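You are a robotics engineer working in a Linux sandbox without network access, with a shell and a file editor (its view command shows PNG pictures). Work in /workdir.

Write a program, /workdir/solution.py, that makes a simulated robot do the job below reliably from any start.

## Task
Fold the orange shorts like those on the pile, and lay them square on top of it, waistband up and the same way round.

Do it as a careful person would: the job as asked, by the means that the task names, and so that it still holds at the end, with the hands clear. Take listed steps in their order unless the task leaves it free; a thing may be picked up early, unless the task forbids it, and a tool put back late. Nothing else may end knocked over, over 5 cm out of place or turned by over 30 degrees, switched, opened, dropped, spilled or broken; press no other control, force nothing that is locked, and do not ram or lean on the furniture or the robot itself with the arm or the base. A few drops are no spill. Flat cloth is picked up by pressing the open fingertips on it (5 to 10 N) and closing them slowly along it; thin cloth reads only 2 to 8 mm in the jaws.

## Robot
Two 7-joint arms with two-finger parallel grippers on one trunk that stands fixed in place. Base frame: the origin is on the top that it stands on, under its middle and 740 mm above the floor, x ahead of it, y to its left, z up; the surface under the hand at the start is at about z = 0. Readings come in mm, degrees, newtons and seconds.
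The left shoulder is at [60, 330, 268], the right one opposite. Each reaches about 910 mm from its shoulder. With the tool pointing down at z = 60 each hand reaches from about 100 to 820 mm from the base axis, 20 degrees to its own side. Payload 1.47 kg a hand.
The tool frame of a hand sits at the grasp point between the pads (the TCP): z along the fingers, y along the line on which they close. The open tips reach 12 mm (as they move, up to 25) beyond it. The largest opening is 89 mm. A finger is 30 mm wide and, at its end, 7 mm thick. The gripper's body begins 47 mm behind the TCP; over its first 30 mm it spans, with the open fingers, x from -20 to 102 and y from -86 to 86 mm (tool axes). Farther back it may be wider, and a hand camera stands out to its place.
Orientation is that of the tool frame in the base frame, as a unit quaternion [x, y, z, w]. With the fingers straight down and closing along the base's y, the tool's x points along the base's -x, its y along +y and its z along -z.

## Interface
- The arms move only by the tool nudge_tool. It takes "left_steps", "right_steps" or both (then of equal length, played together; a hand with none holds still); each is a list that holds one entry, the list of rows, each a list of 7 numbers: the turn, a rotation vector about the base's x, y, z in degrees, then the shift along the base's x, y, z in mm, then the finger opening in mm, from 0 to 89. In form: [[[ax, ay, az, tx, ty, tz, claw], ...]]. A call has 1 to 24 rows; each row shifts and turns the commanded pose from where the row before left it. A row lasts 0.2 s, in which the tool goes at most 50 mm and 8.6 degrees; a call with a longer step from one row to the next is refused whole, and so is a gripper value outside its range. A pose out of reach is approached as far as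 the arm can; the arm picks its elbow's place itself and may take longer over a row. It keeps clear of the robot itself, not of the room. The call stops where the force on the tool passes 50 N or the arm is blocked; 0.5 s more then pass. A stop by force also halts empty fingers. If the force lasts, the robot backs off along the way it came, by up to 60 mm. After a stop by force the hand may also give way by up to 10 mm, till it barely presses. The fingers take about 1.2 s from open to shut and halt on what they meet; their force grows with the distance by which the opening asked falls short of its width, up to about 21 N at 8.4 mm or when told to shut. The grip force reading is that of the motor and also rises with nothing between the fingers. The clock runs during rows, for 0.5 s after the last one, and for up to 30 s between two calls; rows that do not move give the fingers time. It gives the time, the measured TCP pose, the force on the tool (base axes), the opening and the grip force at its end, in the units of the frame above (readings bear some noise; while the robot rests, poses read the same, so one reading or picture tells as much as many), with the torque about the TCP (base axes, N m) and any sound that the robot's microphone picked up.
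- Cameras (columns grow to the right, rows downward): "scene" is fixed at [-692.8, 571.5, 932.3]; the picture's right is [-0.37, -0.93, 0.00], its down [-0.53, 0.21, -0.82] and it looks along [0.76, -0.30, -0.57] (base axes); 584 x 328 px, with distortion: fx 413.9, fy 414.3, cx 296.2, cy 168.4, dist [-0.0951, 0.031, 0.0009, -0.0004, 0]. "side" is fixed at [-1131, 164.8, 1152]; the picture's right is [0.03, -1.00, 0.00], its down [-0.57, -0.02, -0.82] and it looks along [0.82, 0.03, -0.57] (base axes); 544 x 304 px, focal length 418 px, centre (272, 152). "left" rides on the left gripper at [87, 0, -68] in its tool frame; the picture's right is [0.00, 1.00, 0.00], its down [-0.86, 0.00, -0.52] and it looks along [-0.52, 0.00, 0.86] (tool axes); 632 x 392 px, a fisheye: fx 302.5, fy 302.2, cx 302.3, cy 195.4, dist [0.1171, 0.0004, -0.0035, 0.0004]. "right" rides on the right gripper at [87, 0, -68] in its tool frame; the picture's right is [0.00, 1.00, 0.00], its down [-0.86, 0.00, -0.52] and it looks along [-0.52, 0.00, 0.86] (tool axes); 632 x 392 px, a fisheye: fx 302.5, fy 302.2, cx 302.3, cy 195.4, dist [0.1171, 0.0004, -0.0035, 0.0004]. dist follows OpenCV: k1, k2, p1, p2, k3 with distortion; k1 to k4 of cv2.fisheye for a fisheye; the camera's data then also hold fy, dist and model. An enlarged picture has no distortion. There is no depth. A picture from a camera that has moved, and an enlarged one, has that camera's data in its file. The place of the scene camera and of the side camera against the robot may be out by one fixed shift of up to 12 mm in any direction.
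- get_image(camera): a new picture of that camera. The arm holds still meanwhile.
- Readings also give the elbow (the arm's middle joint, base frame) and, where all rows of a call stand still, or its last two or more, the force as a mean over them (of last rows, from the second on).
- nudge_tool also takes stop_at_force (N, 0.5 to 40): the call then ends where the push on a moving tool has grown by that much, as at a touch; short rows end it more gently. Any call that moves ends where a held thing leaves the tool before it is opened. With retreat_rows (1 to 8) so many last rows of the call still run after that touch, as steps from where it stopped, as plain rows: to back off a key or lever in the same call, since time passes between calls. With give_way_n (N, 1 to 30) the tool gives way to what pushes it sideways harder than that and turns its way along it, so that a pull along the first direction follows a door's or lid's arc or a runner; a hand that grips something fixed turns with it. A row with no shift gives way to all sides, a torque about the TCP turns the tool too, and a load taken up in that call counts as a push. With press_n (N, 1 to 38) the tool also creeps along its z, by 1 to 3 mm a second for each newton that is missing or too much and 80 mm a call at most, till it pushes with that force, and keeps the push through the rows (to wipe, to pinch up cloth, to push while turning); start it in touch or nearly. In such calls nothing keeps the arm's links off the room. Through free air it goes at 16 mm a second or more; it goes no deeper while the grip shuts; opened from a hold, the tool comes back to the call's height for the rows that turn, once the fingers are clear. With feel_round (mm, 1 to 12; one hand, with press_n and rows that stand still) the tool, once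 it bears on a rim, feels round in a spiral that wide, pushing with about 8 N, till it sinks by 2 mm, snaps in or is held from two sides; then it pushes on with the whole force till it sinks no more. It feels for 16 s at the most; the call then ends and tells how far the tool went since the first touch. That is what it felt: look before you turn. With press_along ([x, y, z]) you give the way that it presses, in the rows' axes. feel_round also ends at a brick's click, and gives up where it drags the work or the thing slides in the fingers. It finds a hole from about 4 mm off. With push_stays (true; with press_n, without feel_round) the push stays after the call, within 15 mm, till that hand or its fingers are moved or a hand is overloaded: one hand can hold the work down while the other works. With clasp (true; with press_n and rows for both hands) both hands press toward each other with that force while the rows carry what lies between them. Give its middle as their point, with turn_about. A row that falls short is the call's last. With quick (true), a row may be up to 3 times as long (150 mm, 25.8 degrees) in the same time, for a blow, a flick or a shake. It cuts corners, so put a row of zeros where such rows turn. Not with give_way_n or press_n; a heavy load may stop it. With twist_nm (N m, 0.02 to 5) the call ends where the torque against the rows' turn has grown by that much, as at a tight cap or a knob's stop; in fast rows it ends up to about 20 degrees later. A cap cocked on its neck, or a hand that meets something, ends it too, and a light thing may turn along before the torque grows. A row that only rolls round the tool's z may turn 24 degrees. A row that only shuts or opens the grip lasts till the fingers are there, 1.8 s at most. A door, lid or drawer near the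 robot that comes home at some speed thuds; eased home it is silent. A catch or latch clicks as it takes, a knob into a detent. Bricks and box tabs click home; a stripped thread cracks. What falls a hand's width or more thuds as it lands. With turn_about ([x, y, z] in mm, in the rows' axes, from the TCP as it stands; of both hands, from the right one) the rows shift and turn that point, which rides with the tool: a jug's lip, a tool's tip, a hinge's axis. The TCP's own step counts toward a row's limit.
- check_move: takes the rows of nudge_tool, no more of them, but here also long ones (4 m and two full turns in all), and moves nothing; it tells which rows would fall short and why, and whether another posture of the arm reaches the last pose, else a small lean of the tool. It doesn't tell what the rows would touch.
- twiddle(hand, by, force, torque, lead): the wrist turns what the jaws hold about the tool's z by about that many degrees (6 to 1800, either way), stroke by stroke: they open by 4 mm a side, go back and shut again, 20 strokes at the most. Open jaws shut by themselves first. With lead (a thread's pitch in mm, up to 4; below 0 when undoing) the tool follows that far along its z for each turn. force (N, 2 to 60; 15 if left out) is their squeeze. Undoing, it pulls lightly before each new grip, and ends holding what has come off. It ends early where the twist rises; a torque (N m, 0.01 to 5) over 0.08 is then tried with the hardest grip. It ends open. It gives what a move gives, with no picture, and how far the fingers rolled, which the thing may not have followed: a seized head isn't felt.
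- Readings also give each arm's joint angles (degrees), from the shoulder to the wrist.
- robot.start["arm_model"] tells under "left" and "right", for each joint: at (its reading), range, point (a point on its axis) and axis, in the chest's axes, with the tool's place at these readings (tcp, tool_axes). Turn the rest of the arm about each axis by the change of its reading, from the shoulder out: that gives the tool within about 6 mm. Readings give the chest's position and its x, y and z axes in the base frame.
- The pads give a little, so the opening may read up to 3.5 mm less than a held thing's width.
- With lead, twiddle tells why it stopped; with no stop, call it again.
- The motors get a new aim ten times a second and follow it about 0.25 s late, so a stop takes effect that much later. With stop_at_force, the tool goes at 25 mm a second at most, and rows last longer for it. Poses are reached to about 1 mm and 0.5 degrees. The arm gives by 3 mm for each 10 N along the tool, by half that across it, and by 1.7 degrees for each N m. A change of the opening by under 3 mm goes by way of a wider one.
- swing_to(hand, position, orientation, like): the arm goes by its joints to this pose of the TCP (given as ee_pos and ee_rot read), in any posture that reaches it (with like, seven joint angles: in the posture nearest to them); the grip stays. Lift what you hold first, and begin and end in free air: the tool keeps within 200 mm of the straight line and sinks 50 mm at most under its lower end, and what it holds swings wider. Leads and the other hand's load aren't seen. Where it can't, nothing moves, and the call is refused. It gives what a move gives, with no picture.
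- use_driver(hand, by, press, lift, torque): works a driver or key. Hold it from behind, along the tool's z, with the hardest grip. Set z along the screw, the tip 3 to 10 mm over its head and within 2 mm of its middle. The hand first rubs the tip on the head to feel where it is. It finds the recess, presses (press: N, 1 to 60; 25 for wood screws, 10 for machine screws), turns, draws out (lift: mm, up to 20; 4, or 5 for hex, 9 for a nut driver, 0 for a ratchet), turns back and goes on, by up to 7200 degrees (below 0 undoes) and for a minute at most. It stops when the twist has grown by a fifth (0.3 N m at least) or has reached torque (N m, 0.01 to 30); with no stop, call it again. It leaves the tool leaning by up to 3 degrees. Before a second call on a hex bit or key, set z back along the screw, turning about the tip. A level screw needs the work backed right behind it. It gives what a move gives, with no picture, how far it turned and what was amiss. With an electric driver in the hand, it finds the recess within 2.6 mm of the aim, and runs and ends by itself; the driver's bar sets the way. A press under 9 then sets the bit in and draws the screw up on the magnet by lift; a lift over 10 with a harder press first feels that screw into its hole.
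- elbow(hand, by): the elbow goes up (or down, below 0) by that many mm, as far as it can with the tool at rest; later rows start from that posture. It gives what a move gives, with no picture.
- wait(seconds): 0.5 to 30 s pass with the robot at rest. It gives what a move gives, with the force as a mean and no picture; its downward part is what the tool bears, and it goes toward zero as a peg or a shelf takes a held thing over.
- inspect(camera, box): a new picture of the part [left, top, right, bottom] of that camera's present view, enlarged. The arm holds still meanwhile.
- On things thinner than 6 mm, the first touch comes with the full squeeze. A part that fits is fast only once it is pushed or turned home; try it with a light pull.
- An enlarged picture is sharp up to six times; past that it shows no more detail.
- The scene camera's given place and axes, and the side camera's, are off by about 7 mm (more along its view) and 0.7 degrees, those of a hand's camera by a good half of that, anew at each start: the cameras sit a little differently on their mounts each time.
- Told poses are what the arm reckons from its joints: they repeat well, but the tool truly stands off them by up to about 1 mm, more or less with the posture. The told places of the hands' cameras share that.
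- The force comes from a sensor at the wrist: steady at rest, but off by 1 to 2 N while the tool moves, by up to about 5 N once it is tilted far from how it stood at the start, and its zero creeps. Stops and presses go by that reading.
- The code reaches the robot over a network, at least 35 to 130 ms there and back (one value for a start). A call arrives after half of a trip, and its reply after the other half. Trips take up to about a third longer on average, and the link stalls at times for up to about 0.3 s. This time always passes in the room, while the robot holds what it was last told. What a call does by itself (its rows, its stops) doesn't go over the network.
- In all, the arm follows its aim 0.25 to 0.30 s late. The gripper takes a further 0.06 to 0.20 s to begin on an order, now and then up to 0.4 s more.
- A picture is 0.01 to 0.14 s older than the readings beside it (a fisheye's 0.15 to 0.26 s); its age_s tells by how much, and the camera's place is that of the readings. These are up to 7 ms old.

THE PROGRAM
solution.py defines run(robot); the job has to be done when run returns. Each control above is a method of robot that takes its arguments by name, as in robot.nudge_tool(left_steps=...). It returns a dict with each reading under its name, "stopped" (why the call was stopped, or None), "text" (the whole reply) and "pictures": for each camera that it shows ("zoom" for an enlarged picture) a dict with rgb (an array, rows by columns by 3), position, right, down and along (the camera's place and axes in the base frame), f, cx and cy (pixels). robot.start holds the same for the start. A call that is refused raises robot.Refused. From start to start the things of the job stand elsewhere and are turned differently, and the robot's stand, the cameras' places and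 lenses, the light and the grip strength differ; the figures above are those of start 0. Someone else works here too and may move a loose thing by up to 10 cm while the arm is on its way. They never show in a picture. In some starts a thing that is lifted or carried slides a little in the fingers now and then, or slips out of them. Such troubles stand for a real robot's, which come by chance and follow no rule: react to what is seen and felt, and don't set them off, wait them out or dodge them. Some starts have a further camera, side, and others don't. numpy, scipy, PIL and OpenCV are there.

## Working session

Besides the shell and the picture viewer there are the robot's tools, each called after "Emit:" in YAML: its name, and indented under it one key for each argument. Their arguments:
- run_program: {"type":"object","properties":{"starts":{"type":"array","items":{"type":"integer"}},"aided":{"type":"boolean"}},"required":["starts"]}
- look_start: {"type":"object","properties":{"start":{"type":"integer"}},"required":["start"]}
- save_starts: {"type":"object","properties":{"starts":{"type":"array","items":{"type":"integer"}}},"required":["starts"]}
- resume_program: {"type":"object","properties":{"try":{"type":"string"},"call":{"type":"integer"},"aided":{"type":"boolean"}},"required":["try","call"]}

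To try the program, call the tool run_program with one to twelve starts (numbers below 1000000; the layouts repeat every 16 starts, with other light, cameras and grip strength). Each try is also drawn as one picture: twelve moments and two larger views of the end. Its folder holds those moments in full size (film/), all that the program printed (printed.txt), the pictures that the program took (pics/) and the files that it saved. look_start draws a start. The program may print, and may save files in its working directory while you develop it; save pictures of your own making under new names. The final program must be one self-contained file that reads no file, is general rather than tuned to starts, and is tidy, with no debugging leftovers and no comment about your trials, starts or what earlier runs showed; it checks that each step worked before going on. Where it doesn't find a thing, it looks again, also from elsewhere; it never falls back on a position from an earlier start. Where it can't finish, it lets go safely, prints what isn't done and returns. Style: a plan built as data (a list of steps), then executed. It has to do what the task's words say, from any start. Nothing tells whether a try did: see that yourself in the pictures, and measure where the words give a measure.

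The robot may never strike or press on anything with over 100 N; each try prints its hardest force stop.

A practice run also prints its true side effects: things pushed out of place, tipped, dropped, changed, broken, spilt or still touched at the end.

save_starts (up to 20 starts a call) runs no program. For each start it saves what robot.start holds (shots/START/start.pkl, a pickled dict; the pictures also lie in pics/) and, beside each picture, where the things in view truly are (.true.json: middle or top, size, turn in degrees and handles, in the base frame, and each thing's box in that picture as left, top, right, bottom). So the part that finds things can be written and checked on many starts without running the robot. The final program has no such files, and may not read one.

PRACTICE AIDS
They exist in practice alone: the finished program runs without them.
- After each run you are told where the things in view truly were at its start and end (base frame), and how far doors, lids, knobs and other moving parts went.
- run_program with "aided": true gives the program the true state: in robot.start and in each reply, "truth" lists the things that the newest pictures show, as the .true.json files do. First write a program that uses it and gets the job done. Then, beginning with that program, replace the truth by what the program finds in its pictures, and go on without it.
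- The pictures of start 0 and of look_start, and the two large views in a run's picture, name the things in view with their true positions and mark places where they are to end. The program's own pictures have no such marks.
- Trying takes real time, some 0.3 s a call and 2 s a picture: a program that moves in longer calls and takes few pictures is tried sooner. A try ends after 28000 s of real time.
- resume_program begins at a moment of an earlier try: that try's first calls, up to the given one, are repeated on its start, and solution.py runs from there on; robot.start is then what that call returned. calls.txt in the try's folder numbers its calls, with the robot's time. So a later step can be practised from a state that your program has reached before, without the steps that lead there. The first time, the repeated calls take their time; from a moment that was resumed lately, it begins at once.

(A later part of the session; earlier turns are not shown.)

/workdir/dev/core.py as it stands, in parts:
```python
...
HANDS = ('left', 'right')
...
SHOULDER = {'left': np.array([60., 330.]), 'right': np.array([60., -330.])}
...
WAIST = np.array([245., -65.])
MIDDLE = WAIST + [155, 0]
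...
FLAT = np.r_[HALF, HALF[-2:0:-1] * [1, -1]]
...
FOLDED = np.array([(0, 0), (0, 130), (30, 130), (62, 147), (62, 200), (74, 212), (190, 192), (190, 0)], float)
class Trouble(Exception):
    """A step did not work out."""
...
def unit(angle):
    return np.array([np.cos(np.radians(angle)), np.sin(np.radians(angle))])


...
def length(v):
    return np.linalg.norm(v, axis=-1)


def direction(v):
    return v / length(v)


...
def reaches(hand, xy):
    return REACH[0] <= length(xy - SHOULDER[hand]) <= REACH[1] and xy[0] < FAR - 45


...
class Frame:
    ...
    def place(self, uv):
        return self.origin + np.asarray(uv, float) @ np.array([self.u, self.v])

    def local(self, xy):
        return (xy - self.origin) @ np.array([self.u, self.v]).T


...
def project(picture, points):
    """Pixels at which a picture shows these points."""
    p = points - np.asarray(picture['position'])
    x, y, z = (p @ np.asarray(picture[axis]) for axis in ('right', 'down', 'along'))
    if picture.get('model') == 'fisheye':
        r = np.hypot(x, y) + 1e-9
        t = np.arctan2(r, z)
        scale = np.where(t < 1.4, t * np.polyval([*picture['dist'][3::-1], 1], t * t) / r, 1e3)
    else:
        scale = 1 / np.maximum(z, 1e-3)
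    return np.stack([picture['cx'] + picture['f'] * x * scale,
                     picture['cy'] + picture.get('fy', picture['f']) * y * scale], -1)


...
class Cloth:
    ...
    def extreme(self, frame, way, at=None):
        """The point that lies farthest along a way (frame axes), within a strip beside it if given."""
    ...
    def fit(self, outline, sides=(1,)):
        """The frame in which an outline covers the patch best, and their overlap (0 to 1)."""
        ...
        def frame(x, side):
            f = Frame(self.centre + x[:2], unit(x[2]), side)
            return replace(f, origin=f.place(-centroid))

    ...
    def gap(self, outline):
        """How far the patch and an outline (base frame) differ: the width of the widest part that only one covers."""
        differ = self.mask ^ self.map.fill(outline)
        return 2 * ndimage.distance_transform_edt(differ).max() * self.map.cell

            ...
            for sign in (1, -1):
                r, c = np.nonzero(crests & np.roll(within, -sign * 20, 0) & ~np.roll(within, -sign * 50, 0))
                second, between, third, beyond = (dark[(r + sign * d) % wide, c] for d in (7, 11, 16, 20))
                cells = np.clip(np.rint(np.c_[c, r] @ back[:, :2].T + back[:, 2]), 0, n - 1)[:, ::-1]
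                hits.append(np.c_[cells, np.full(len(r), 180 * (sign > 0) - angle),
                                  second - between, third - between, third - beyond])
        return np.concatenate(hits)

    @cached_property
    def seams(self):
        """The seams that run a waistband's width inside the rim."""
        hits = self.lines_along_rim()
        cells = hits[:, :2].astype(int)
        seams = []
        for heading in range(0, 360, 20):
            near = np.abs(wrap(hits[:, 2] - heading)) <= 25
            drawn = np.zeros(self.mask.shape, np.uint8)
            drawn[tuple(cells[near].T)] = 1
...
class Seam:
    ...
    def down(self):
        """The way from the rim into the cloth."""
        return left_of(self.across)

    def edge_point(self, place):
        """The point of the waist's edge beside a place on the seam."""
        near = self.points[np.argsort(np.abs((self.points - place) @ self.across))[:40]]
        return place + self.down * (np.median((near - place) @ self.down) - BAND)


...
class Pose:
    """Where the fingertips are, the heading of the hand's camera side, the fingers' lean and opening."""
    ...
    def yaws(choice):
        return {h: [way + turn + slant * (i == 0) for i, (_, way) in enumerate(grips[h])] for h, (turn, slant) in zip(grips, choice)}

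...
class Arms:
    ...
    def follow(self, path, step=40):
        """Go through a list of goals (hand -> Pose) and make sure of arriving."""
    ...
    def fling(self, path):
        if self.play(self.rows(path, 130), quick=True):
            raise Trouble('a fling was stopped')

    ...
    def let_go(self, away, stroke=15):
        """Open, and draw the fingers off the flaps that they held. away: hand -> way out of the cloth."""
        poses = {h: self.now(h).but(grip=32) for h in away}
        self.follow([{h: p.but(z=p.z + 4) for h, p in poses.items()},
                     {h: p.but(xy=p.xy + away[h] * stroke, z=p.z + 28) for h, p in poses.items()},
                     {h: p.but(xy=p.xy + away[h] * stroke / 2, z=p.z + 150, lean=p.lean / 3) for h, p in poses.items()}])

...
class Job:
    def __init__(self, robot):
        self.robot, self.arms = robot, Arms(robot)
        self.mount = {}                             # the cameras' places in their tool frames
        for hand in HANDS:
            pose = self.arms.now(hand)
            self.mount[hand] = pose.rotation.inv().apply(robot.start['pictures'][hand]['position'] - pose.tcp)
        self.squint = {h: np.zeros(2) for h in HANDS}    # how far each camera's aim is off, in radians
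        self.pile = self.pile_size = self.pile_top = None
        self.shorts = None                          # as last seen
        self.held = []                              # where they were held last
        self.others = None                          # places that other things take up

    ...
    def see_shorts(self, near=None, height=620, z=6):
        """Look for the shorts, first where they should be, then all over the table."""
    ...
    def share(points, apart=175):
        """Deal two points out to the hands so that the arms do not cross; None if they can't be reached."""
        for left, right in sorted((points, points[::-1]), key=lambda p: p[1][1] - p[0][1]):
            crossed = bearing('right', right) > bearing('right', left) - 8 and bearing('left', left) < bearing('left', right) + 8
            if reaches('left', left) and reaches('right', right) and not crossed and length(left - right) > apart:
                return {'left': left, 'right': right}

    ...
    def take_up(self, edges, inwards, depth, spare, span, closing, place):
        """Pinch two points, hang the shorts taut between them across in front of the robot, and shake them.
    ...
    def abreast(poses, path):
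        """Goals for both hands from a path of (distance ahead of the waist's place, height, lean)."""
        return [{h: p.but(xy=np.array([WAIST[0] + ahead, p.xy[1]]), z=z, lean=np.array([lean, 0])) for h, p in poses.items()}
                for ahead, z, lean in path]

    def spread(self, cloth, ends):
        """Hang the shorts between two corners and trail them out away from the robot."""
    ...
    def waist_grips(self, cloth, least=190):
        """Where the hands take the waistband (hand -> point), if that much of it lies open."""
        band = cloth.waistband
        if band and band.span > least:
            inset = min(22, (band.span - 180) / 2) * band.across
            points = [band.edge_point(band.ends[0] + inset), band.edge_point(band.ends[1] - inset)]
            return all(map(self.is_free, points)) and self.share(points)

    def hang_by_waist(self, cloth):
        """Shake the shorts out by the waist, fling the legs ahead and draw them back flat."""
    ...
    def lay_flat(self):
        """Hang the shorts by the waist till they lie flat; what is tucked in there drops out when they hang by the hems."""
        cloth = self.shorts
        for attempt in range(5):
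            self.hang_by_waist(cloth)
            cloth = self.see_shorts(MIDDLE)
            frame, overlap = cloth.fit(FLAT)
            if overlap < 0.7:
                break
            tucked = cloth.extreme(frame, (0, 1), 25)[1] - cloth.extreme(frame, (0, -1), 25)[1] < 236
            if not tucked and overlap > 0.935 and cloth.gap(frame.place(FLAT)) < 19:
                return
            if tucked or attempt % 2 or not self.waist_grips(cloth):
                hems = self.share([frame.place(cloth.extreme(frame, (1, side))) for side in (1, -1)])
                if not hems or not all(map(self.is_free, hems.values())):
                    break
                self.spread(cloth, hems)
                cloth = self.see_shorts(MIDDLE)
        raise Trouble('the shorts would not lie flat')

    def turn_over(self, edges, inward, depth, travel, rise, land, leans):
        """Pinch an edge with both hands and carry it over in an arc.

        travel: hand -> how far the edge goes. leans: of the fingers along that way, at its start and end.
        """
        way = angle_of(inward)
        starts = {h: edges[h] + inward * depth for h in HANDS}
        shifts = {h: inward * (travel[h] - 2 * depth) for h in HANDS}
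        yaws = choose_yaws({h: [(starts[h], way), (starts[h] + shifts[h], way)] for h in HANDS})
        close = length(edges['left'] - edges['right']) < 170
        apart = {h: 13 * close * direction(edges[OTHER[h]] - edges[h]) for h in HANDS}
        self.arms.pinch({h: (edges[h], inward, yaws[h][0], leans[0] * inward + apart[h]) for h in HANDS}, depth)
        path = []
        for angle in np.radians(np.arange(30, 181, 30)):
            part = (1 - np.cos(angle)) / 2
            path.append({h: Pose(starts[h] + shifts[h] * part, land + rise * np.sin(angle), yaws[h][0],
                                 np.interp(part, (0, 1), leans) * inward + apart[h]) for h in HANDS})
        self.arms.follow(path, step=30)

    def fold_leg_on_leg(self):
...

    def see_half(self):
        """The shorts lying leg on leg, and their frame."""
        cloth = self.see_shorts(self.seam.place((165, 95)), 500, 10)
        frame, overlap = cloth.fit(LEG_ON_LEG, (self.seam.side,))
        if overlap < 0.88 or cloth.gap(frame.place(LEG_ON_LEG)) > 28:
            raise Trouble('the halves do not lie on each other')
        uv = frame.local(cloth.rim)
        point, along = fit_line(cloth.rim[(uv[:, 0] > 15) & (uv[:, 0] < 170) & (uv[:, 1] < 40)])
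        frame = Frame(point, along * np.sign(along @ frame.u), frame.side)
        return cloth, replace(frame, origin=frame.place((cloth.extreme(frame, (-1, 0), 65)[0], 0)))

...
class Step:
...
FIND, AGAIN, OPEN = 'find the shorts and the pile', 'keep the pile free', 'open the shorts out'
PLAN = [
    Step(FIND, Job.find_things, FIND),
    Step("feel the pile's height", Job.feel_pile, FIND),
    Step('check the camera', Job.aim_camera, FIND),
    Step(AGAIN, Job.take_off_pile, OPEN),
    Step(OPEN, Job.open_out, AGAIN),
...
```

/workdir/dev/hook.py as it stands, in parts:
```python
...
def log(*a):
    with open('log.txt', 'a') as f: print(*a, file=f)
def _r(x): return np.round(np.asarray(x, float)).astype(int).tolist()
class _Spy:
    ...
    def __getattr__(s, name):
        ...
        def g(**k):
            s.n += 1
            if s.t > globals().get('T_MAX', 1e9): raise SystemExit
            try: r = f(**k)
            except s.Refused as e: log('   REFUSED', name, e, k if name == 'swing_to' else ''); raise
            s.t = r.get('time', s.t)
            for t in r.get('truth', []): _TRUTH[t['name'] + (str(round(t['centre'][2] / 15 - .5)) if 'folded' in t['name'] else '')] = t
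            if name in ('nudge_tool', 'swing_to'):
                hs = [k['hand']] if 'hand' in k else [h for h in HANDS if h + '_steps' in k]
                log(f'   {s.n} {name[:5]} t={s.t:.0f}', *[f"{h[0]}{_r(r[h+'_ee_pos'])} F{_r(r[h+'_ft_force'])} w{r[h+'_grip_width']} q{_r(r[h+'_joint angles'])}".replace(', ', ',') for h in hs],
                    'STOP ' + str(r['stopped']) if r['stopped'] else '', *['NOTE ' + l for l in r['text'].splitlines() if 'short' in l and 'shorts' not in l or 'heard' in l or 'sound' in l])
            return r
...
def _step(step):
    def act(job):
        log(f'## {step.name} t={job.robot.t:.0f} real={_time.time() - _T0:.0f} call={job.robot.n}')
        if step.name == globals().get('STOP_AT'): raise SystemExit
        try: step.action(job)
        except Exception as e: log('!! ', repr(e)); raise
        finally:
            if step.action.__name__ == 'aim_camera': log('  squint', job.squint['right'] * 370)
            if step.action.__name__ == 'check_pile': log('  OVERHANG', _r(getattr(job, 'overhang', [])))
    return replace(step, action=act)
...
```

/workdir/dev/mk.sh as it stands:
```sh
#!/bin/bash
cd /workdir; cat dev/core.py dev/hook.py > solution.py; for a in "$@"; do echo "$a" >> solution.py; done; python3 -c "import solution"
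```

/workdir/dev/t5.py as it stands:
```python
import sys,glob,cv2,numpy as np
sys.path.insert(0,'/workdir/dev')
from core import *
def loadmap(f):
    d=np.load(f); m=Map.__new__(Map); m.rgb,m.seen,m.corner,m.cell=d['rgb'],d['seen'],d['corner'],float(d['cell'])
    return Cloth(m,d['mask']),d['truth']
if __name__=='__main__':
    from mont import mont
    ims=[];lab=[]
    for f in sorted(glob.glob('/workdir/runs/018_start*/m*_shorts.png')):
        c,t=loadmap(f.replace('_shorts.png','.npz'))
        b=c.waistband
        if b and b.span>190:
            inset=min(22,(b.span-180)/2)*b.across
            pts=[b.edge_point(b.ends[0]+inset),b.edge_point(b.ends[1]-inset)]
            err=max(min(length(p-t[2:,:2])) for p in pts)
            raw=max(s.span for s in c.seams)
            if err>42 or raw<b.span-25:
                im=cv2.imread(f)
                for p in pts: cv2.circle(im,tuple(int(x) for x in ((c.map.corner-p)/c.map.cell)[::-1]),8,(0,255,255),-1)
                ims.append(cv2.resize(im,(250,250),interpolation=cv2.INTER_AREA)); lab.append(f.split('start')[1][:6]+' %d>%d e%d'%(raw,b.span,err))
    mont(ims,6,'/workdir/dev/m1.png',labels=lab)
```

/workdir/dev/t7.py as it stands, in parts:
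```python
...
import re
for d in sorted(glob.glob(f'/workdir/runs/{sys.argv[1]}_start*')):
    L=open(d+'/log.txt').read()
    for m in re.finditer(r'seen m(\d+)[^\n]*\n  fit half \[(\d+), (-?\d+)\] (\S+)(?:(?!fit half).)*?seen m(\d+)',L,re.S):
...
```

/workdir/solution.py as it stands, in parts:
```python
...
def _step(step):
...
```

View /workdir/dev/m2.png

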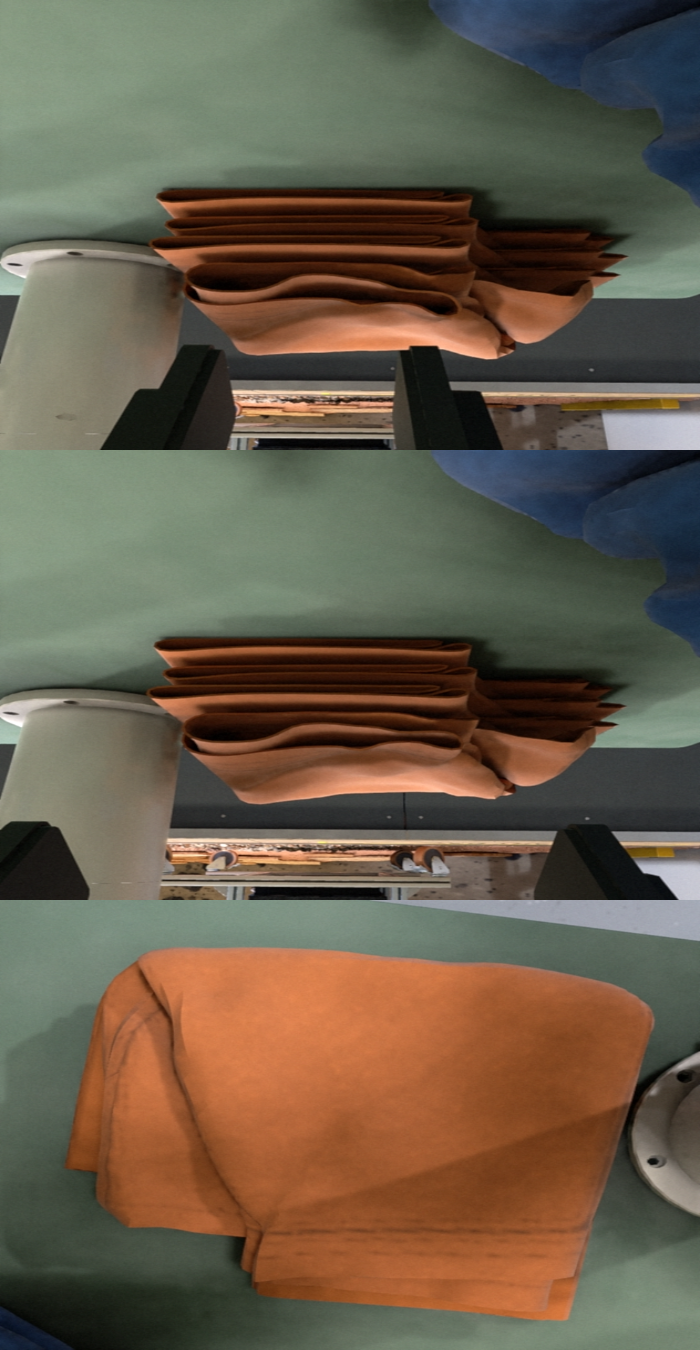

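```bash
cd /workdir/dev; cat > t9.py <<'E'
import sys,glob,re
from t5 import *
for d in sorted(glob.glob(f'/workdir/runs/{sys.argv[1]}_start*')):
    L=open(d+'/log.txt').read()
    for m in re.finditer('OVERHANG',L):
        ks=[int(k) for k in re.findall(r'pile m(\d+)',L[:m.start()])]
        p,_=loadmap(f'{d}/m{ks[-2]:02d}.npz'); c,t=loadmap(f'{d}/m{ks[-1]:02d}.npz')
        f,o=p.fit(FOLDED,(1,))
        uv=f.local(p.rim); f=replace(f,origin=f.place(np.percentile(uv,2,axis=0)))
        print(d[-2:],[(round(s.span),round(s.down@f.u,3),np.round(f.local(s.ends)).astype(int).tolist()) for s in c.seams if s.down@f.u>0.8],'corners',np.round(f.local(t[:,:2])).astype(int).tolist())
E
python3 t9.py 022; grep -h "flat iou\|seen m" ../runs/022_start4[047]/log.txt | cut -c1-170
```

```text
35 [(128, np.float64(0.989), [[30, 133], [50, 7]]), (72, np.float64(0.997), [[24, 89], [30, 17]]), (128, np.float64(0.989), [[30, 133], [50, 7]]), (72, np.float64(0.997), [[24, 89], [30, 17]]), (125, np.float64(0.99), [[30, 133], [48, 10]]), (72, np.float64(0.997), [[24, 89], [30, 17]]), (74, np.float64(0.998), [[36, 113], [41, 40]])] corners [[38, 183], [70, 186], [8, 133], [12, 124]]
36 [(130, np.float64(1.0), [[27, 135], [27, 5]]), (129, np.float64(1.0), [[28, 136], [27, 7]]), (120, np.float64(1.0), [[28, 125], [27, 5]]), (127, np.float64(1.0), [[26, 132], [27, 5]])] corners [[62, 201], [32, 181], [13, 120], [7, 126]]
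37 [(84, np.float64(0.997), [[27, 96], [34, 12]]), (139, np.float64(0.989), [[32, 142], [52, 5]]), (84, np.float64(0.997), [[27, 96], [34, 12]]), (140, np.float64(0.99), [[33, 143], [52, 5]]), (133, np.float64(0.991), [[33, 143], [51, 12]]), (54, np.float64(0.999), [[30, 76], [32, 22]]), (134, np.float64(0.996), [[39, 138], [51, 5]])] corners [[42, 191], [70, 188], [10, 143], [16, 116]]
39 [(127, np.float64(0.996), [[40, 134], [28, 7]]), (142, np.float64(0.996), [[61, 151], [49, 9]]), (129, np.float64(0.994), [[35, 137], [49, 9]]), (69, np.float64(0.999), [[36, 85], [33, 16]]), (103, np.float64(0.994), [[38, 113], [49, 10]]), (162, np.float64(0.938), [[84, 160], [28, 7]])] corners [[45, 204], [65, 182], [23, 126], [13, 131]]
40 [(92, np.float64(0.998), [[24, 99], [31, 7]]), (135, np.float64(0.992), [[30, 143], [48, 9]]), (91, np.float64(0.997), [[24, 99], [32, 8]]), (136, np.float64(0.991), [[31, 144], [50, 9]]), (134, np.float64(0.991), [[31, 144], [50, 11]]), (72, np.float64(0.998), [[24, 99], [29, 27]]), (132, np.float64(0.996), [[35, 140], [48, 9]])] corners [[39, 195], [60, 203], [9, 145], [16, 108]]
41 [(54, np.float64(0.987), [[25, 70], [33, 16]]), (128, np.float64(0.989), [[35, 132], [53, 6]]), (54, np.float64(0.987), [[25, 70], [33, 16]]), (128, np.float64(0.989), [[35, 132], [53, 6]]), (50, np.float64(0.985), [[25, 68], [34, 18]]), (120, np.float64(0.991), [[35, 131], [50, 13]]), (53, np.float64(0.99), [[26, 68], [33, 16]]), (128, np.float64(0.989), [[35, 132], [53, 6]])] corners [[51, 192], [60, 203], [9, 138], [33, 87]]
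42 [(128, np.float64(1.0), [[34, 134], [31, 6]]), (134, np.float64(1.0), [[48, 150], [51, 16]]), (125, np.float64(0.998), [[34, 134], [41, 9]]), (135, np.float64(0.992), [[37, 150], [54, 16]]), (135, np.float64(0.992), [[37, 150], [54, 16]]), (123, np.float64(0.999), [[35, 130], [28, 7]]), (179, np.float64(0.914), [[114, 172], [41, 9]])] corners [[39, 185], [69, 179], [22, 149], [21, 132]]
43 [(110, np.float64(1.0), [[33, 133], [35, 23]]), (134, np.float64(0.997), [[42, 141], [53, 7]]), (134, np.float64(0.985), [[30, 140], [53, 7]]), (52, np.float64(1.0), [[34, 75], [35, 23]]), (50, np.float64(0.908), [[29, 140], [50, 94]]), (122, np.float64(1.0), [[32, 129], [30, 7]]), (146, np.float64(0.986), [[78, 151], [53, 7]])] corners [[40, 191], [50, 194], [17, 137], [20, 107]]
44 [(116, np.float64(0.996), [[27, 132], [37, 16]]), (129, np.float64(0.994), [[39, 138], [52, 9]]), (116, np.float64(0.996), [[27, 132], [37, 16]]), (129, np.float64(0.994), [[39, 138], [52, 9]]), (94, np.float64(0.994), [[39, 138], [49, 45]]), (107, np.float64(0.997), [[42, 130], [50, 23]])] corners [[44, 188], [91, 160], [14, 128], [20, 130]]
46 [(125, np.float64(0.999), [[26, 138], [22, 13]]), (135, np.float64(0.999), [[25, 141], [31, 6]]), (75, np.float64(1.0), [[23, 114], [23, 39]]), (107, np.float64(0.999), [[25, 122], [22, 15]]), (115, np.float64(1.0), [[25, 128], [22, 13]])] corners [[66, 183], [35, 193], [10, 133], [0, 120]]
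47 [(69, np.float64(0.99), [[29, 88], [38, 19]]), (134, np.float64(0.984), [[33, 138], [56, 7]]), (69, np.float64(0.99), [[29, 88], [38, 19]]), (134, np.float64(0.984), [[33, 138], [56, 7]]), (95, np.float64(0.944), [[16, 137], [47, 47]]), (69, np.float64(0.994), [[29, 88], [36, 19]]), (155, np.float64(0.929), [[109, 171], [52, 27]])] corners [[19, 176], [58, 190], [9, 136], [18, 118]]
 seen m04 [103, 152] area 29 T[[142,154,1],[124,235,2],[73,198,1],[75,157,1]] n[1,145,6] open 0.25 top 110.0
 seen m05 [451, -278] area 40 T[[489,-325,1],[419,-112,10],[366,-174,14],[449,-270,1]] n[485,-213,2] open 0.36 top 51.0
 seen m06 [443, -154] area 65 T[[400,33,11],[502,-405,13],[320,-207,13],[406,-41,1]] n[353,-103,2] open 0.56 top 55.0
 seen m07 [421, -74] area 81 T[[580,129,9],[594,-257,17],[279,-176,13],[298,36,2]] n[278,-51,11] open 0.7 top 33.0
 seen m08 [432, -56] area 108 T[[582,145,15],[590,-255,13],[271,-191,13],[277,43,10]] n[264,-56,4] open 0.93 top 28.0
 seen m09 [438, -147] area 56 T[[585,-239,24],[591,-255,13],[270,-191,12],[281,-151,20]] n[262,-66,12] open 0.5 top 41.0
 seen m11 [348, -157] area 34 T[[283,-255,7],[301,-267,13],[270,-191,11],[277,-153,15]] n[259,-65,10] open 0.31 top 50.0
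 seen m04 [107, 158] area 29 T[[142,154,1],[124,235,2],[73,198,1],[75,157,1]] n[1,145,6] open 0.25 top 110.0
 seen m05 [436, -282] area 44 T[[448,-299,2],[459,-135,2],[401,-165,4],[380,-245,1]] n[320,-258,14] open 0.38 top 49.0
 seen m06 [445, -178] area 79 T[[409,41,13],[507,-403,10],[325,-198,1],[384,-27,1]] n[328,-86,3] open 0.68 top 41.0
 seen m07 [439, -74] area 88 T[[583,137,13],[589,-256,12],[284,-168,10],[314,73,8]] n[290,-38,6] open 0.75 top 31.0
 seen m08 [429, -66] area 108 T[[581,126,14],[574,-252,10],[262,-188,9],[264,59,1]] n[256,-56,2] open 0.94 top 24.0
 seen m09 [426, -159] area 54 T[[580,-251,17],[574,-256,7],[262,-190,8],[267,-179,33]] n[254,-81,23] open 0.47 top 38.0
 seen m11 [334, -162] area 33 T[[264,-250,13],[286,-256,23],[261,-189,8],[258,-174,28]] n[251,-75,21] open 0.3 top 41.0
 seen m04 [108, 159] area 26 T[[142,154,1],[124,235,2],[73,198,1],[75,157,1]] n[1,145,6] open 0.25 top 110.0
 seen m05 [440, -276] area 42 T[[440,-301,2],[404,-172,2],[331,-182,8],[414,-272,1]] n[458,-212,3] open 0.39 top 49.0
 seen m06 [433, -218] area 52 T[[419,-31,12],[399,-397,19],[405,-265,2],[357,-111,4]] n[324,-213,18] open 0.47 top 69.0
 seen m07 [485, -99] area 66 T[[583,132,17],[501,-297,19],[411,-254,11],[369,-47,1]] n[365,-135,2] open 0.59 top 40.0
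 seen m08 [426, -65] area 102 T[[583,103,2],[570,-263,14],[256,-182,13],[272,38,10]] n[254,-55,1] open 0.91 top 28.0
 seen m09 [424, -74] area 104 T[[585,115,12],[557,-276,13],[249,-186,8],[270,36,10]] n[252,-57,2] open 0.92 top 26.0
 seen m10 [419, -161] area 54 T[[563,-258,18],[558,-278,12],[247,-188,5],[259,-172,26]] n[247,-83,25] open 0.49 top 37.0
 seen m12 [320, -161] area 30 T[[241,-239,11],[259,-262,23],[246,-188,4],[257,-172,21]] n[245,-82,22] open 0.28 top 45.0
 seen m15 [436, -269] area 37 T[[398,-238,5],[473,-245,2],[527,-300,40],[397,-191,29]] n[456,-191,21] open 0.33 top 68.0
 seen m16 [436, -238] area 48 T[[420,-295,50],[299,-78,13],[540,-205,11],[540,-368,10]] n[520,-313,2] open 0.44 top 60.0
 seen m17 [536, -103] area 37 T[[596,-182,6],[581,117,13],[551,-78,7],[580,-216,2]] n[561,-177,1] open 0.34 top 56.0
 seen m18 [500, -134] area 42 T[[315,-132,13],[611,52,12],[541,-98,23],[384,-178,40]] n[444,-145,28] open 0.38 top 52.0
```

```bash
cd /workdir; python3 - <<'E'
import cv2,glob,numpy as np
fs=sorted(glob.glob('/workdir/runs/024_start44/pics/*zoom.png'))
i=cv2.imread(fs[0]); print(i.shape)
i=i[::-1,::-1]; h,w=i.shape[:2]
c=i[int(h*.18):int(h*.62),int(w*.08):int(w*.82)]
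c=(255*(c/255.)**0.55).astype(np.uint8)
cv2.imwrite('/workdir/dev/m2.png',cv2.resize(c,None,fx=1400/c.shape[1],fy=1400/c.shape[1],interpolation=cv2.INTER_CUBIC))
E
```

```text
(632, 632, 3)
```

View /workdir/dev/m2.png

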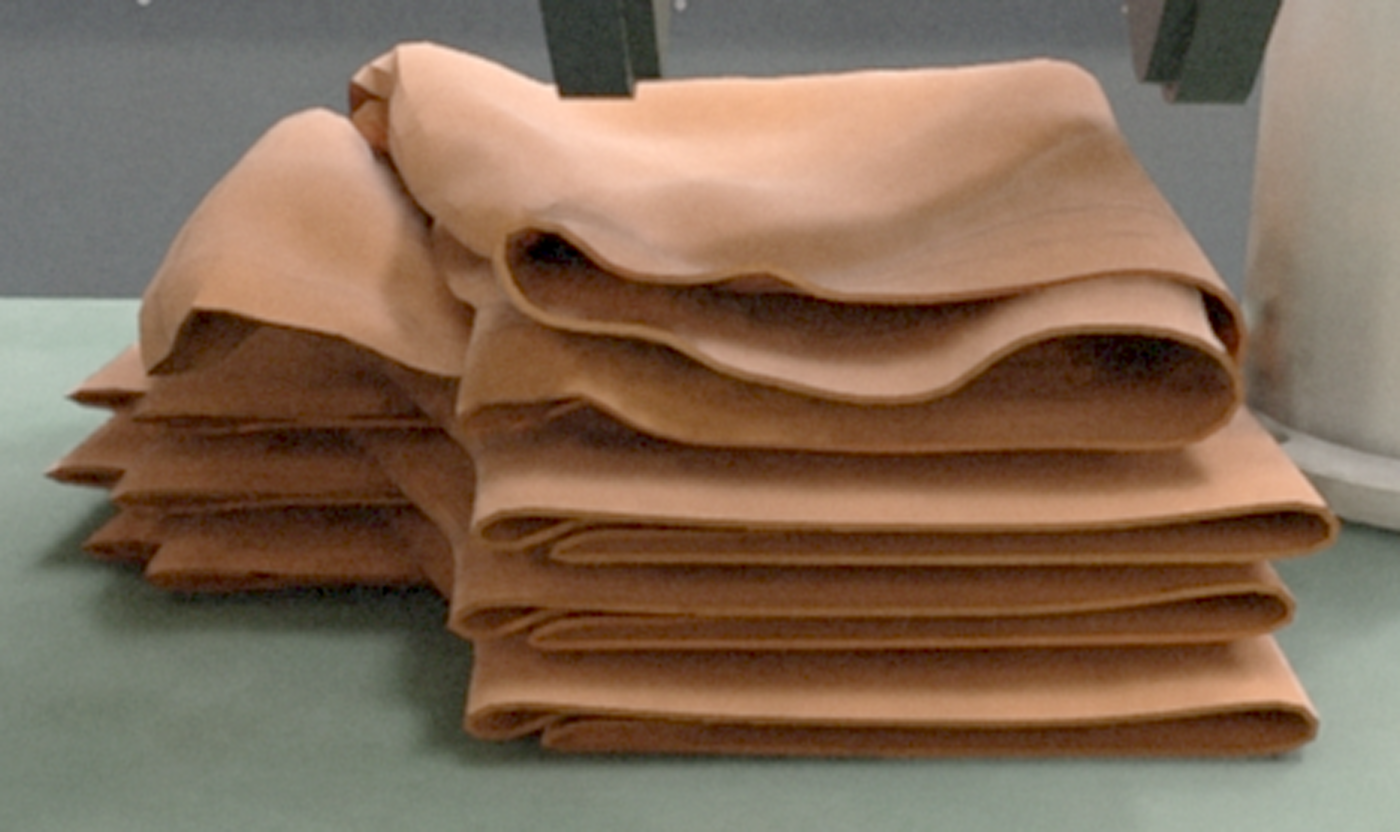

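View /workdir/start0/pics/000_side.png

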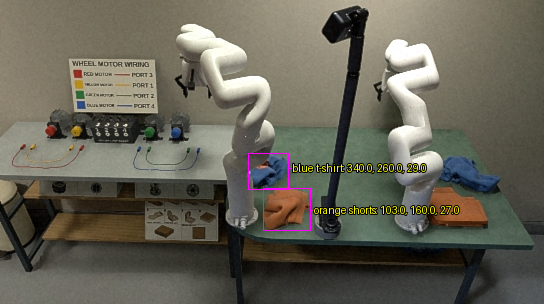

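```bash
cd /workdir/dev; cat > t10.py <<'E'
import sys,glob,re
from t5 import *
for run in sys.argv[1:]:
  for d in sorted(glob.glob(f'/workdir/runs/{run}_start*')):
    L=open(d+'/log.txt').read()
    for m in re.finditer(r'> hang_by_waist(?:(?!seen m|!!).)*? seen m(\d+)[^\n]*? n(\[[^\]]*\]) open (\S+) top (\S+)',L,re.S):
        c,t=loadmap(f'{d}/m{int(m[1]):02d}.npz'); f,o=c.fit(FLAT)
        n=eval(m[2]); uv=f.local(t[:,:2])
        face=np.sign(uv[0,1])
        pts=[f.local(s.points) for s in c.seams if s.down@f.u>0.8]
        prof=[]
        if pts:
            p=np.concatenate(pts)
            for v in (-90,-45,0,45,90):
                q=p[np.abs(p[:,1]-v)<15]; prof.append(int(np.percentile(q[:,0],80)) if len(q) else None)
        try: edge=[int(c.extreme(f,(-1,0),v)[0]) for v in (-90,0,90)]
        except Trouble: edge=None
        print(d[-11:],m[1],'face',face,'iou %.3f gap %2.0f'%(o,c.gap(f.place(FLAT))),'neck u %3.0f z %2d'%(f.local(np.array(n[:2]))[0],n[2]),'open',m[3],'top',m[4],'seam',prof,'edge',edge)
E
python3 t10.py 018 019 022 | sort -k4,4n -s
```

```text
/018_start0 09 face -1.0 iou 0.855 gap 30 neck u  28 z  1 open 0.84 top 34.0 seam [40, 50, 54, 51, 45] edge [11, 28, 17]
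/018_start0 11 face -1.0 iou 0.948 gap 10 neck u  -1 z  2 open 0.92 top 28.0 seam [26, 33, 38, 34, 27] edge [-1, 0, 0]
018_start14 07 face -1.0 iou 0.848 gap 46 neck u  -2 z  2 open 0.82 top 41.0 seam [48, 49, 38, 46, 39] edge [5, 0, -3]
/018_start2 12 face -1.0 iou 0.871 gap 58 neck u  -1 z  5 open 0.83 top 34.0 seam [42, 26, 40, 45, 39] edge [-1, -3, 3]
/018_start4 08 face -1.0 iou 0.808 gap 40 neck u  39 z 39 open 0.79 top 43.0 seam [] edge [0, 16, 11]
/018_start4 14 face -1.0 iou 0.712 gap 78 neck u   3 z  3 open 0.68 top 41.0 seam [24, 32, 36, 25, None] edge [6, 5, 1]
/018_start4 16 face -1.0 iou 0.910 gap 16 neck u   1 z  3 open 0.89 top 32.0 seam [None, 25, 33, 29, None] edge [1, 3, 7]
019_start16 08 face -1.0 iou 0.955 gap 10 neck u  -1 z  2 open 0.93 top 25.0 seam [27, 33, 41, 35, 28] edge [0, 0, 0]
019_start19 07 face -1.0 iou 0.604 gap 136 neck u 235 z 24 open 0.6 top 47.0 seam [] edge [-1, 25, 58]
019_start19 13 face -1.0 iou 0.870 gap 27 neck u  47 z  2 open 0.85 top 29.0 seam [14, 27, 36, 28, 19] edge [1, 8, -4]
019_start22 13 face -1.0 iou 0.915 gap 18 neck u   6 z  2 open 0.89 top 28.0 seam [25, 30, 37, 33, 26] edge [4, 8, -1]
022_start36 09 face -1.0 iou 0.938 gap 14 neck u  -5 z  2 open 0.91 top 21.0 seam [23, 28, 35, 29, 24] edge [-2, -1, -4]
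022_start38 08 face -1.0 iou 0.792 gap 35 neck u  81 z 38 open 0.82 top 41.0 seam [14, 27, 33, 28, 22] edge [4, 177, -4]
022_start38 10 face -1.0 iou 0.830 gap 60 neck u  -1 z  5 open 0.82 top 36.0 seam [21, 24, 36, 31, 25] edge [-2, 1, -2]
022_start38 12 face -1.0 iou 0.934 gap 13 neck u   0 z  6 open 0.92 top 28.0 seam [25, 34, 43, 38, 30] edge [-1, 2, 5]
022_start38 13 face -1.0 iou 0.887 gap 19 neck u  64 z 36 open 0.89 top 39.0 seam [21, 29, 34, 26, 23] edge [-3, 16, 0]
022_start38 15 face -1.0 iou 0.905 gap 16 neck u  52 z 34 open 0.9 top 36.0 seam [23, 30, 35, 30, 28] edge [-2, 11, 4]
022_start46 09 face -1.0 iou 0.946 gap 11 neck u   0 z  2 open 0.89 top 28.0 seam [20, 27, 34, 28, 23] edge [1, 0, -1]
/018_start1 07 face 1.0 iou 0.888 gap 38 neck u  -4 z  2 open 0.9 top 28.0 seam [25, 27, 26, 23, 22] edge [2, -1, -5]
/018_start1 08 face 1.0 iou 0.961 gap 13 neck u  -2 z  2 open 0.95 top 28.0 seam [22, 24, 27, 25, 22] edge [1, 1, -5]
/018_start1 09 face 1.0 iou 0.958 gap 14 neck u  -3 z  2 open 0.95 top 28.0 seam [21, 23, 25, 24, 24] edge [0, 0, -3]
018_start10 10 face 1.0 iou 0.944 gap 12 neck u   4 z  3 open 0.91 top 23.0 seam [23, 26, 29, 29, 30] edge [-2, 3, 4]
018_start10 11 face 1.0 iou 0.956 gap 13 neck u  -3 z  6 open 0.95 top 21.0 seam [21, 22, 23, 21, 22] edge [-3, -3, -2]
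018_start11 07 face 1.0 iou 0.935 gap 16 neck u  -5 z  5 open 0.93 top 27.0 seam [24, 25, 27, 25, 25] edge [-2, 0, 0]
018_start11 08 face 1.0 iou 0.947 gap 14 neck u  -5 z  4 open 0.94 top 35.0 seam [22, 24, 25, 24, 23] edge [-2, -1, 3]
018_start11 09 face 1.0 iou 0.843 gap 48 neck u  -5 z  2 open 0.86 top 35.0 seam [27, 27, 27, 25, 19] edge [-1, 200, -6]
018_start11 11 face 1.0 iou 0.957 gap 11 neck u  -7 z  5 open 0.95 top 24.0 seam [24, 25, 26, 25, 24] edge [-4, -2, 0]
018_start12 08 face 1.0 iou 0.944 gap 14 neck u  -5 z  2 open 0.91 top 24.0 seam [21, 25, 24, 19, 18] edge [5, -1, -8]
018_start12 09 face 1.0 iou 0.786 gap 38 neck u  -6 z  1 open 0.79 top 43.0 seam [None, 19, 26, 27, 25] edge [3, 172, 0]
018_start12 11 face 1.0 iou 0.834 gap 40 neck u -13 z  2 open 0.85 top 35.0 seam [None, None, 16, 18, 21] edge [2, 183, -6]
018_start12 13 face 1.0 iou 0.707 gap 71 neck u 171 z  2 open 0.72 top 48.0 seam [] edge [25, 21, -7]
018_start14 10 face 1.0 iou 0.840 gap 41 neck u  29 z  5 open 0.8 top 50.0 seam [57, 59, 56, 48, 36] edge [20, 9, -2]
018_start14 11 face 1.0 iou 0.951 gap 12 neck u   1 z  2 open 0.92 top 32.0 seam [25, 27, 29, 28, 25] edge [2, 2, 0]
018_start15 07 face 1.0 iou 0.804 gap 86 neck u  -4 z  2 open 0.78 top 35.0 seam [29, 28, 27, 24, 22] edge [7, 1, -3]
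018_start15 08 face 1.0 iou 0.882 gap 49 neck u  -5 z  5 open 0.88 top 26.0 seam [26, 27, 25, 21, 17] edge [3, -1, -6]
018_start15 10 face 1.0 iou 0.944 gap 16 neck u  -8 z  6 open 0.92 top 32.0 seam [24, 23, 23, 20, 20] edge [2, -4, -6]
/018_start2 08 face 1.0 iou 0.926 gap 18 neck u  12 z  1 open 0.91 top 28.0 seam [28, 34, 36, 34, 32] edge [6, 11, 4]
/018_start2 09 face 1.0 iou 0.963 gap 14 neck u  -1 z  1 open 0.96 top 21.0 seam [20, 23, 25, 23, 21] edge [5, -1, -5]
/018_start3 08 face 1.0 iou 0.913 gap 23 neck u  -7 z  2 open 0.91 top 27.0 seam [23, 24, 23, 20, 21] edge [0, -4, -7]
/018_start3 09 face 1.0 iou 0.959 gap 14 neck u  -3 z  2 open 0.95 top 30.0 seam [22, 24, 26, 25, 22] edge [1, -2, -3]
/018_start3 10 face 1.0 iou 0.958 gap 13 neck u  -1 z  1 open 0.94 top 27.0 seam [None, 21, 25, 25, 23] edge [0, 0, -2]
/018_start5 08 face 1.0 iou 0.940 gap 26 neck u  -6 z  3 open 0.92 top 28.0 seam [25, 23, 24, 21, 20] edge [-4, -4, -3]
/018_start5 09 face 1.0 iou 0.949 gap 14 neck u  -2 z  2 open 0.92 top 26.0 seam [28, 28, 28, 24, 23] edge [0, 0, -1]
/018_start5 10 face 1.0 iou 0.958 gap 11 neck u  -4 z  2 open 0.94 top 28.0 seam [23, 23, 24, 23, 22] edge [-4, -2, 0]
/018_start7 07 face 1.0 iou 0.922 gap 16 neck u  -4 z  2 open 0.93 top 26.0 seam [24, 27, 26, 24, 25] edge [5, -1, -3]
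/018_start7 08 face 1.0 iou 0.867 gap 33 neck u  -0 z  1 open 0.88 top 30.0 seam [None, 23, 25, 26, 23] edge [0, 2, 0]
/018_start7 10 face 1.0 iou 0.958 gap 15 neck u  -3 z  2 open 0.94 top 33.0 seam [23, 26, 27, 25, 25] edge [7, 1, -1]
019_start17 08 face 1.0 iou 0.889 gap 25 neck u  -1 z  1 open 0.87 top 30.0 seam [15, 18, 22, 24, 23] edge [-2, -4, -4]
019_start17 09 face 1.0 iou 0.949 gap 18 neck u  -1 z  1 open 0.91 top 27.0 seam [None, 18, 21, 21, 19] edge [3, -4, -4]
019_start18 08 face 1.0 iou 0.957 gap 12 neck u  -2 z  1 open 0.93 top 24.0 seam [20, 23, 23, 21, 21] edge [3, -4, -5]
019_start21 08 face 1.0 iou 0.956 gap 18 neck u  -6 z  1 open 0.92 top 41.0 seam [22, 25, 24, 23, 20] edge [0, -2, -3]
019_start28 13 face 1.0 iou 0.927 gap 14 neck u  -3 z  1 open 0.9 top 27.0 seam [None, 20, 22, 22, 22] edge [5, -3, -1]
019_start29 10 face 1.0 iou 0.967 gap 10 neck u  -1 z  4 open 0.95 top 23.0 seam [24, 24, 25, 24, 22] edge [1, -2, -4]
022_start35 08 face 1.0 iou 0.956 gap 12 neck u  -2 z  1 open 0.93 top 30.0 seam [22, 25, 26, 25, 21] edge [5, 1, -1]
022_start37 08 face 1.0 iou 0.910 gap 18 neck u  -5 z  2 open 0.89 top 32.0 seam [20, 21, 21, 17, 18] edge [-3, -3, -6]
022_start37 09 face 1.0 iou 0.958 gap 15 neck u  -3 z  2 open 0.93 top 28.0 seam [23, 23, 24, 21, 18] edge [0, -2, 1]
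022_start39 08 face 1.0 iou 0.861 gap 31 neck u  -8 z  1 open 0.86 top 42.0 seam [18, 18, 18, 15, None] edge [2, -6, 0]
022_start39 10 face 1.0 iou 0.947 gap 12 neck u  -2 z  1 open 0.94 top 30.0 seam [19, 22, 25, 24, None] edge [4, 0, 0]
022_start40 08 face 1.0 iou 0.957 gap 14 neck u   0 z  4 open 0.93 top 28.0 seam [22, 22, 23, 23, 22] edge [-3, -3, -3]
022_start41 08 face 1.0 iou 0.950 gap 21 neck u  -5 z  1 open 0.92 top 27.0 seam [None, 20, 22, 22, 20] edge [1, -2, 4]
022_start41 09 face 1.0 iou 0.944 gap 18 neck u  -4 z  1 open 0.92 top 31.0 seam [None, 19, 21, 20, None] edge [1, -1, 3]
022_start42 09 face 1.0 iou 0.939 gap 26 neck u   1 z  2 open 0.93 top 25.0 seam [25, 25, 26, 22, 20] edge [-4, -3, -1]
022_start42 10 face 1.0 iou 0.956 gap 18 neck u   2 z  2 open 0.93 top 23.0 seam [24, 24, 24, 22, None] edge [-5, -3, 3]
022_start43 08 face 1.0 iou 0.936 gap 18 neck u  -4 z  2 open 0.91 top 30.0 seam [23, 24, 24, 20, None] edge [2, -1, -1]
022_start44 08 face 1.0 iou 0.959 gap 10 neck u  -5 z  2 open 0.94 top 24.0 seam [24, 24, 24, 23, 21] edge [-3, -3, -4]
022_start47 08 face 1.0 iou 0.924 gap 22 neck u  -5 z  1 open 0.91 top 28.0 seam [23, 25, 25, 24, 21] edge [3, -1, -1]
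022_start47 09 face 1.0 iou 0.938 gap 14 neck u  -5 z  2 open 0.92 top 26.0 seam [18, 23, 23, 20, 18] edge [3, 0, -2]
```

```bash
cd /workdir/dev; cp core.py core_v3.py; python3 - <<'E'
s=open('core.py').read()
s=s.replace('''    def turn_over(self, edges, inward, depth, travel, rise, land, leans):
        """Pinch an edge with both hands and carry it over in an arc.

        travel: hand -> how far the edge goes. leans: of the fingers along that way, at its start and end.
        """''','''    def turn_over(self, edges, inward, depth, travel, rise, land, leans, hoist=0):
        """Pinch an edge with both hands and carry it over in an arc.

        travel: hand -> how far the edge goes. leans: of the fingers along that way, at its start and end.
        hoist: a further lift, over the place where the edge lay, that takes the rest of the cloth along.
        """''')
s=s.replace('''            part = (1 - np.cos(angle)) / 2
            path.append({h: Pose(starts[h] + shifts[h] * part, land + rise * np.sin(angle), yaws[h][0],
                                 np.interp(part, (0, 1), leans) * inward + apart[h]) for h in HANDS})
        self.arms.follow(path, step=30)
''','''            part, up = (1 - np.cos(angle)) / 2, hoist * np.sin(angle) ** 2
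            path.append({})
            for hand in HANDS:
                xy = starts[hand] + shifts[hand] * part - 0.7 * up * inward
                outward = direction(xy - SHOULDER[hand]) * max(length(xy - SHOULDER[hand]) - 450, 0) * up / 1500
                path[-1][hand] = Pose(xy, land + rise * np.sin(angle) + up, yaws[hand][0],
                                      np.interp(part, (0, 1), leans) * inward + apart[hand] + outward)
        self.arms.follow(path, step=30)

    def carry_side_over(self, cloth, frame, hoist):
        """Carry one side of the flat shorts over to where the other side lies."""
        lifted = {h: cloth.extreme(frame, (0, -1), at) for h, at in zip(HANDS, (65, 280))}
        widths = {h: cloth.extreme(frame, (0, 1), uv[0])[1] - uv[1] for h, uv in lifted.items()}
        edges = {h: frame.place(uv) for h, uv in lifted.items()}
        if not all(reaches(h, edges[h]) and reaches(h, edges[h] + frame.v * widths[h]) for h in HANDS):
            raise Trouble('the shorts do not lie in front of the robot')
        self.turn_over(edges, frame.v, 30, {h: w - 6 for h, w in widths.items()}, 0.42 * (widths['left'] - 60), 12, (5, -20), hoist)
        self.arms.let_go(dict.fromkeys(HANDS, frame.v), stroke=30)
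''')
a=s.index("        cloth = self.shorts\n        frame, overlap = cloth.fit(FLAT)\n        frame = replace(frame, side=-self.pile.side)")
b=s.index("    def see_half(self):")
s=s[:a]+'''        self.seam = replace(self.shorts.fit(FLAT)[0], side=-self.pile.side)
        self.carry_side_over(self.shorts, self.seam, 0)

'''+s[b:]
s=s.replace('''    @cached_property
    def waistband(self):''','''    def shows_back(self, frame):
        """Whether the seam under the waistband runs straight; on the front it dips in the middle."""
        points = [seam.points for seam in self.seams if seam.down @ frame.u > 0.8]
        u, v = frame.local(np.concatenate(points or [np.zeros((0, 2))])).T
        strips = [u[np.abs(v - at) < 18] for at in (-75, 0, 75)]
        if not all(map(len, strips)):
            return False
        return np.dot([np.percentile(strip, 80) for strip in strips], (-0.5, 1, -0.5)) < 6

    @cached_property
    def waistband(self):''')
open('core.py','w').write(s)
s=open('hook.py').read()
s=s.replace("""'STOP ' + str(r['stopped'])""","""'n' + str(_r(_TRUTH['orange shorts']['neck'])).replace(' ', '') if 'orange shorts' in _TRUTH else '', 'STOP ' + str(r['stopped'])""")
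open('hook.py','w').write(s)
E
cat > t11.py <<'E'
import sys,glob,re
from t5 import *
for run in sys.argv[1:]:
  for d in sorted(glob.glob(f'/workdir/runs/{run}_start*')):
    L=open(d+'/log.txt').read()
    for m in re.finditer(r'> hang_by_waist(?:(?!seen m|!!).)*? seen m(\d+)[^\n]*? n(\[[^\]]*\]) open (\S+) top (\S+)',L,re.S):
        c,t=loadmap(f'{d}/m{int(m[1]):02d}.npz'); f,o=c.fit(FLAT)
        face=np.sign(f.local(t[:,:2])[0,1])
        points = [seam.points for seam in c.seams if seam.down @ f.u > 0.8]
        u, v = f.local(np.concatenate(points or [np.zeros((0, 2))])).T
        st = [u[np.abs(v - at) < 18] for at in (-75, 0, 75)]
        print(int(face),'%.2f'%o, round(np.dot([np.percentile(x, 80) for x in st], (-0.5, 1, -0.5))) if all(map(len,st)) else None,end=' | ')
E
python3 t11.py 018 019 022
```

```text
-1 0.85 7 | -1 0.95 9 | 1 0.89 2 | 1 0.96 2 | 1 0.96 2 | 1 0.94 3 | 1 0.96 1 | 1 0.93 2 | 1 0.95 1 | 1 0.84 4 | 1 0.96 2 | 1 0.94 3 | 1 0.79 None | 1 0.83 None | 1 0.71 None | -1 0.85 5 | 1 0.84 7 | 1 0.95 3 | 1 0.80 1 | 1 0.88 2 | 1 0.94 0 | 1 0.93 4 | 1 0.96 3 | -1 0.87 -3 | 1 0.91 2 | 1 0.96 3 | 1 0.96 None | -1 0.81 None | -1 0.71 None | -1 0.91 9 | 1 0.94 2 | 1 0.95 2 | 1 0.96 1 | 1 0.92 2 | 1 0.87 4 | 1 0.96 2 | -1 0.96 10 | 1 0.89 3 | 1 0.95 2 | 1 0.96 2 | -1 0.60 None | -1 0.87 16 | 1 0.96 2 | -1 0.91 10 | 1 0.93 1 | 1 0.97 2 | 1 0.96 3 | -1 0.94 10 | 1 0.91 2 | 1 0.96 3 | -1 0.79 11 | -1 0.83 12 | -1 0.93 12 | -1 0.89 9 | -1 0.91 7 | 1 0.86 None | 1 0.95 4 | 1 0.96 1 | 1 0.95 None | 1 0.94 None | 1 0.94 2 | 1 0.96 2 | 1 0.94 2 | 1 0.96 2 | -1 0.95 10 | 1 0.92 2 | 1 0.94 3 | 
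```

```bash
cd /workdir/dev; python3 - <<'E'
s=open('core.py').read()
a=s.index("        strips = [u[np.abs(v - at) < 18]"); b=s.index("    @cached_property\n    def waistband")
s=s[:a]+'''        middle, left, right = (u[np.abs(v - at) < 20] for at in (0, 75, -75))
        sides = [np.percentile(strip, 80) for strip in (left, right) if len(strip)]
        return bool(sides and len(middle)) and np.percentile(middle, 80) - np.mean(sides) < 6

'''+s[b:]
open('core.py','w').write(s)
s=open('t11.py').read()
s=s[:s.index("        print(int(face)")]+"        if o>0.85 and (face>0)!=c.shows_back(f): print(d,m[1],face,o)\n"
open('t11.py','w').write(s)
E
python3 t11.py 018 019 022
cat > x4.py <<'E'
_VAR = [dict(depth=36, span=222, inset=22, fling=1), dict(depth=27, span=270, inset=22, fling=1), dict(depth=36, span=270, inset=40, fling=1), dict(depth=36, span=222, inset=22, fling=0)]
def _hang(self, cloth, depth, span, inset, fling):
    band = cloth.waistband
    ins = min(inset, (band.span - 176) / 2) * band.across
    edges = self.share([band.edge_point(band.ends[0] + ins), band.edge_point(band.ends[1] - ins)], 160)
    self.held = []
    poses = self.take_up(edges, dict.fromkeys(HANDS, band.down), depth, 22, span, dict.fromkeys(HANDS, 0), WAIST + [140, 0])
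    log('  apart', _r(poses['left'].xy - poses['right'].xy))
    if fling:
        self.arms.follow(self.abreast(poses, [(90, 360, 20)]))
        self.arms.fling(self.abreast(poses, [(340, 350, 20), (260, 250, 20), (175, 140, 15)]))
    else:
        self.arms.follow(self.abreast(poses, [(330, 350, 25)]))
        self.arms.follow(self.abreast(poses, [(330, 320, 25), (175, 140, 15)]), step=48)
    self.arms.follow(self.abreast(poses, [(78, 25, 8), (30, 8, 5)]))
    self.arms.let_go(dict.fromkeys(HANDS, unit(180)), stroke=22)
def _lay(self):
    cloth = self.shorts; k = int(abs(self.robot.start['right_ee_pos'][0] * 10 + self.robot.start['pictures']['right']['position'][1] * 100)); front = False
    for attempt in range(30):
        if front:
            k += 1; log(' > hang_by_waist VAR', k % 4); _hang(self, cloth, **_VAR[k % 4])
        else: self.hang_by_waist(cloth)
        cloth = self.see_shorts(MIDDLE)
        frame, overlap = cloth.fit(FLAT)
        if overlap < 0.7: break
        front = overlap > 0.85 and not cloth.shows_back(frame) or front
        if overlap > 0.88 and cloth.shows_back(frame):
            log(' > FLIP'); self.carry_side_over(cloth, replace(frame, side=-1), 240); front = True
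            cloth = self.see_shorts(MIDDLE); cloth.fit(FLAT)
            if not self.waist_grips(cloth): break
            continue
        tucked = cloth.extreme(frame, (0, 1), 25)[1] - cloth.extreme(frame, (0, -1), 25)[1] < 226 or cloth.extreme(frame, (-1, 0), 0)[0] > 8
        if tucked or overlap < 0.86 or not self.waist_grips(cloth):
            hems = self.share([frame.place(cloth.extreme(frame, (1, side))) for side in (1, -1)])
            if not hems: break
            self.spread(cloth, hems)
            cloth = self.see_shorts(MIDDLE)
            if not self.waist_grips(cloth): break
    raise Trouble('the shorts would not lie flat')
PLAN[1:6] = [PLAN[4], _step(Step('lay', _lay, OPEN))]
PLAN[1] = replace(PLAN[1], back_to=OPEN)
def _f(job): job.pile_top = 46
PLAN.insert(1, Step('x', _f, OPEN))
E
cd ..; dev/mk.sh "TROUBLES=4" "T_MAX=400" "$(cat dev/x4.py)"; python3 -c "
import solution; print([s.name for s in solution.PLAN])"
```

```text
/workdir/runs/018_start2 12 -1.0 0.8707455838989958
['find the shorts and the pile', 'x', 'open the shorts out', 'lay', 'fold leg on leg', 'fold the legs up', 'measure the pile', 'lay them on the pile', 'check the pile', 'take the hands away']
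```

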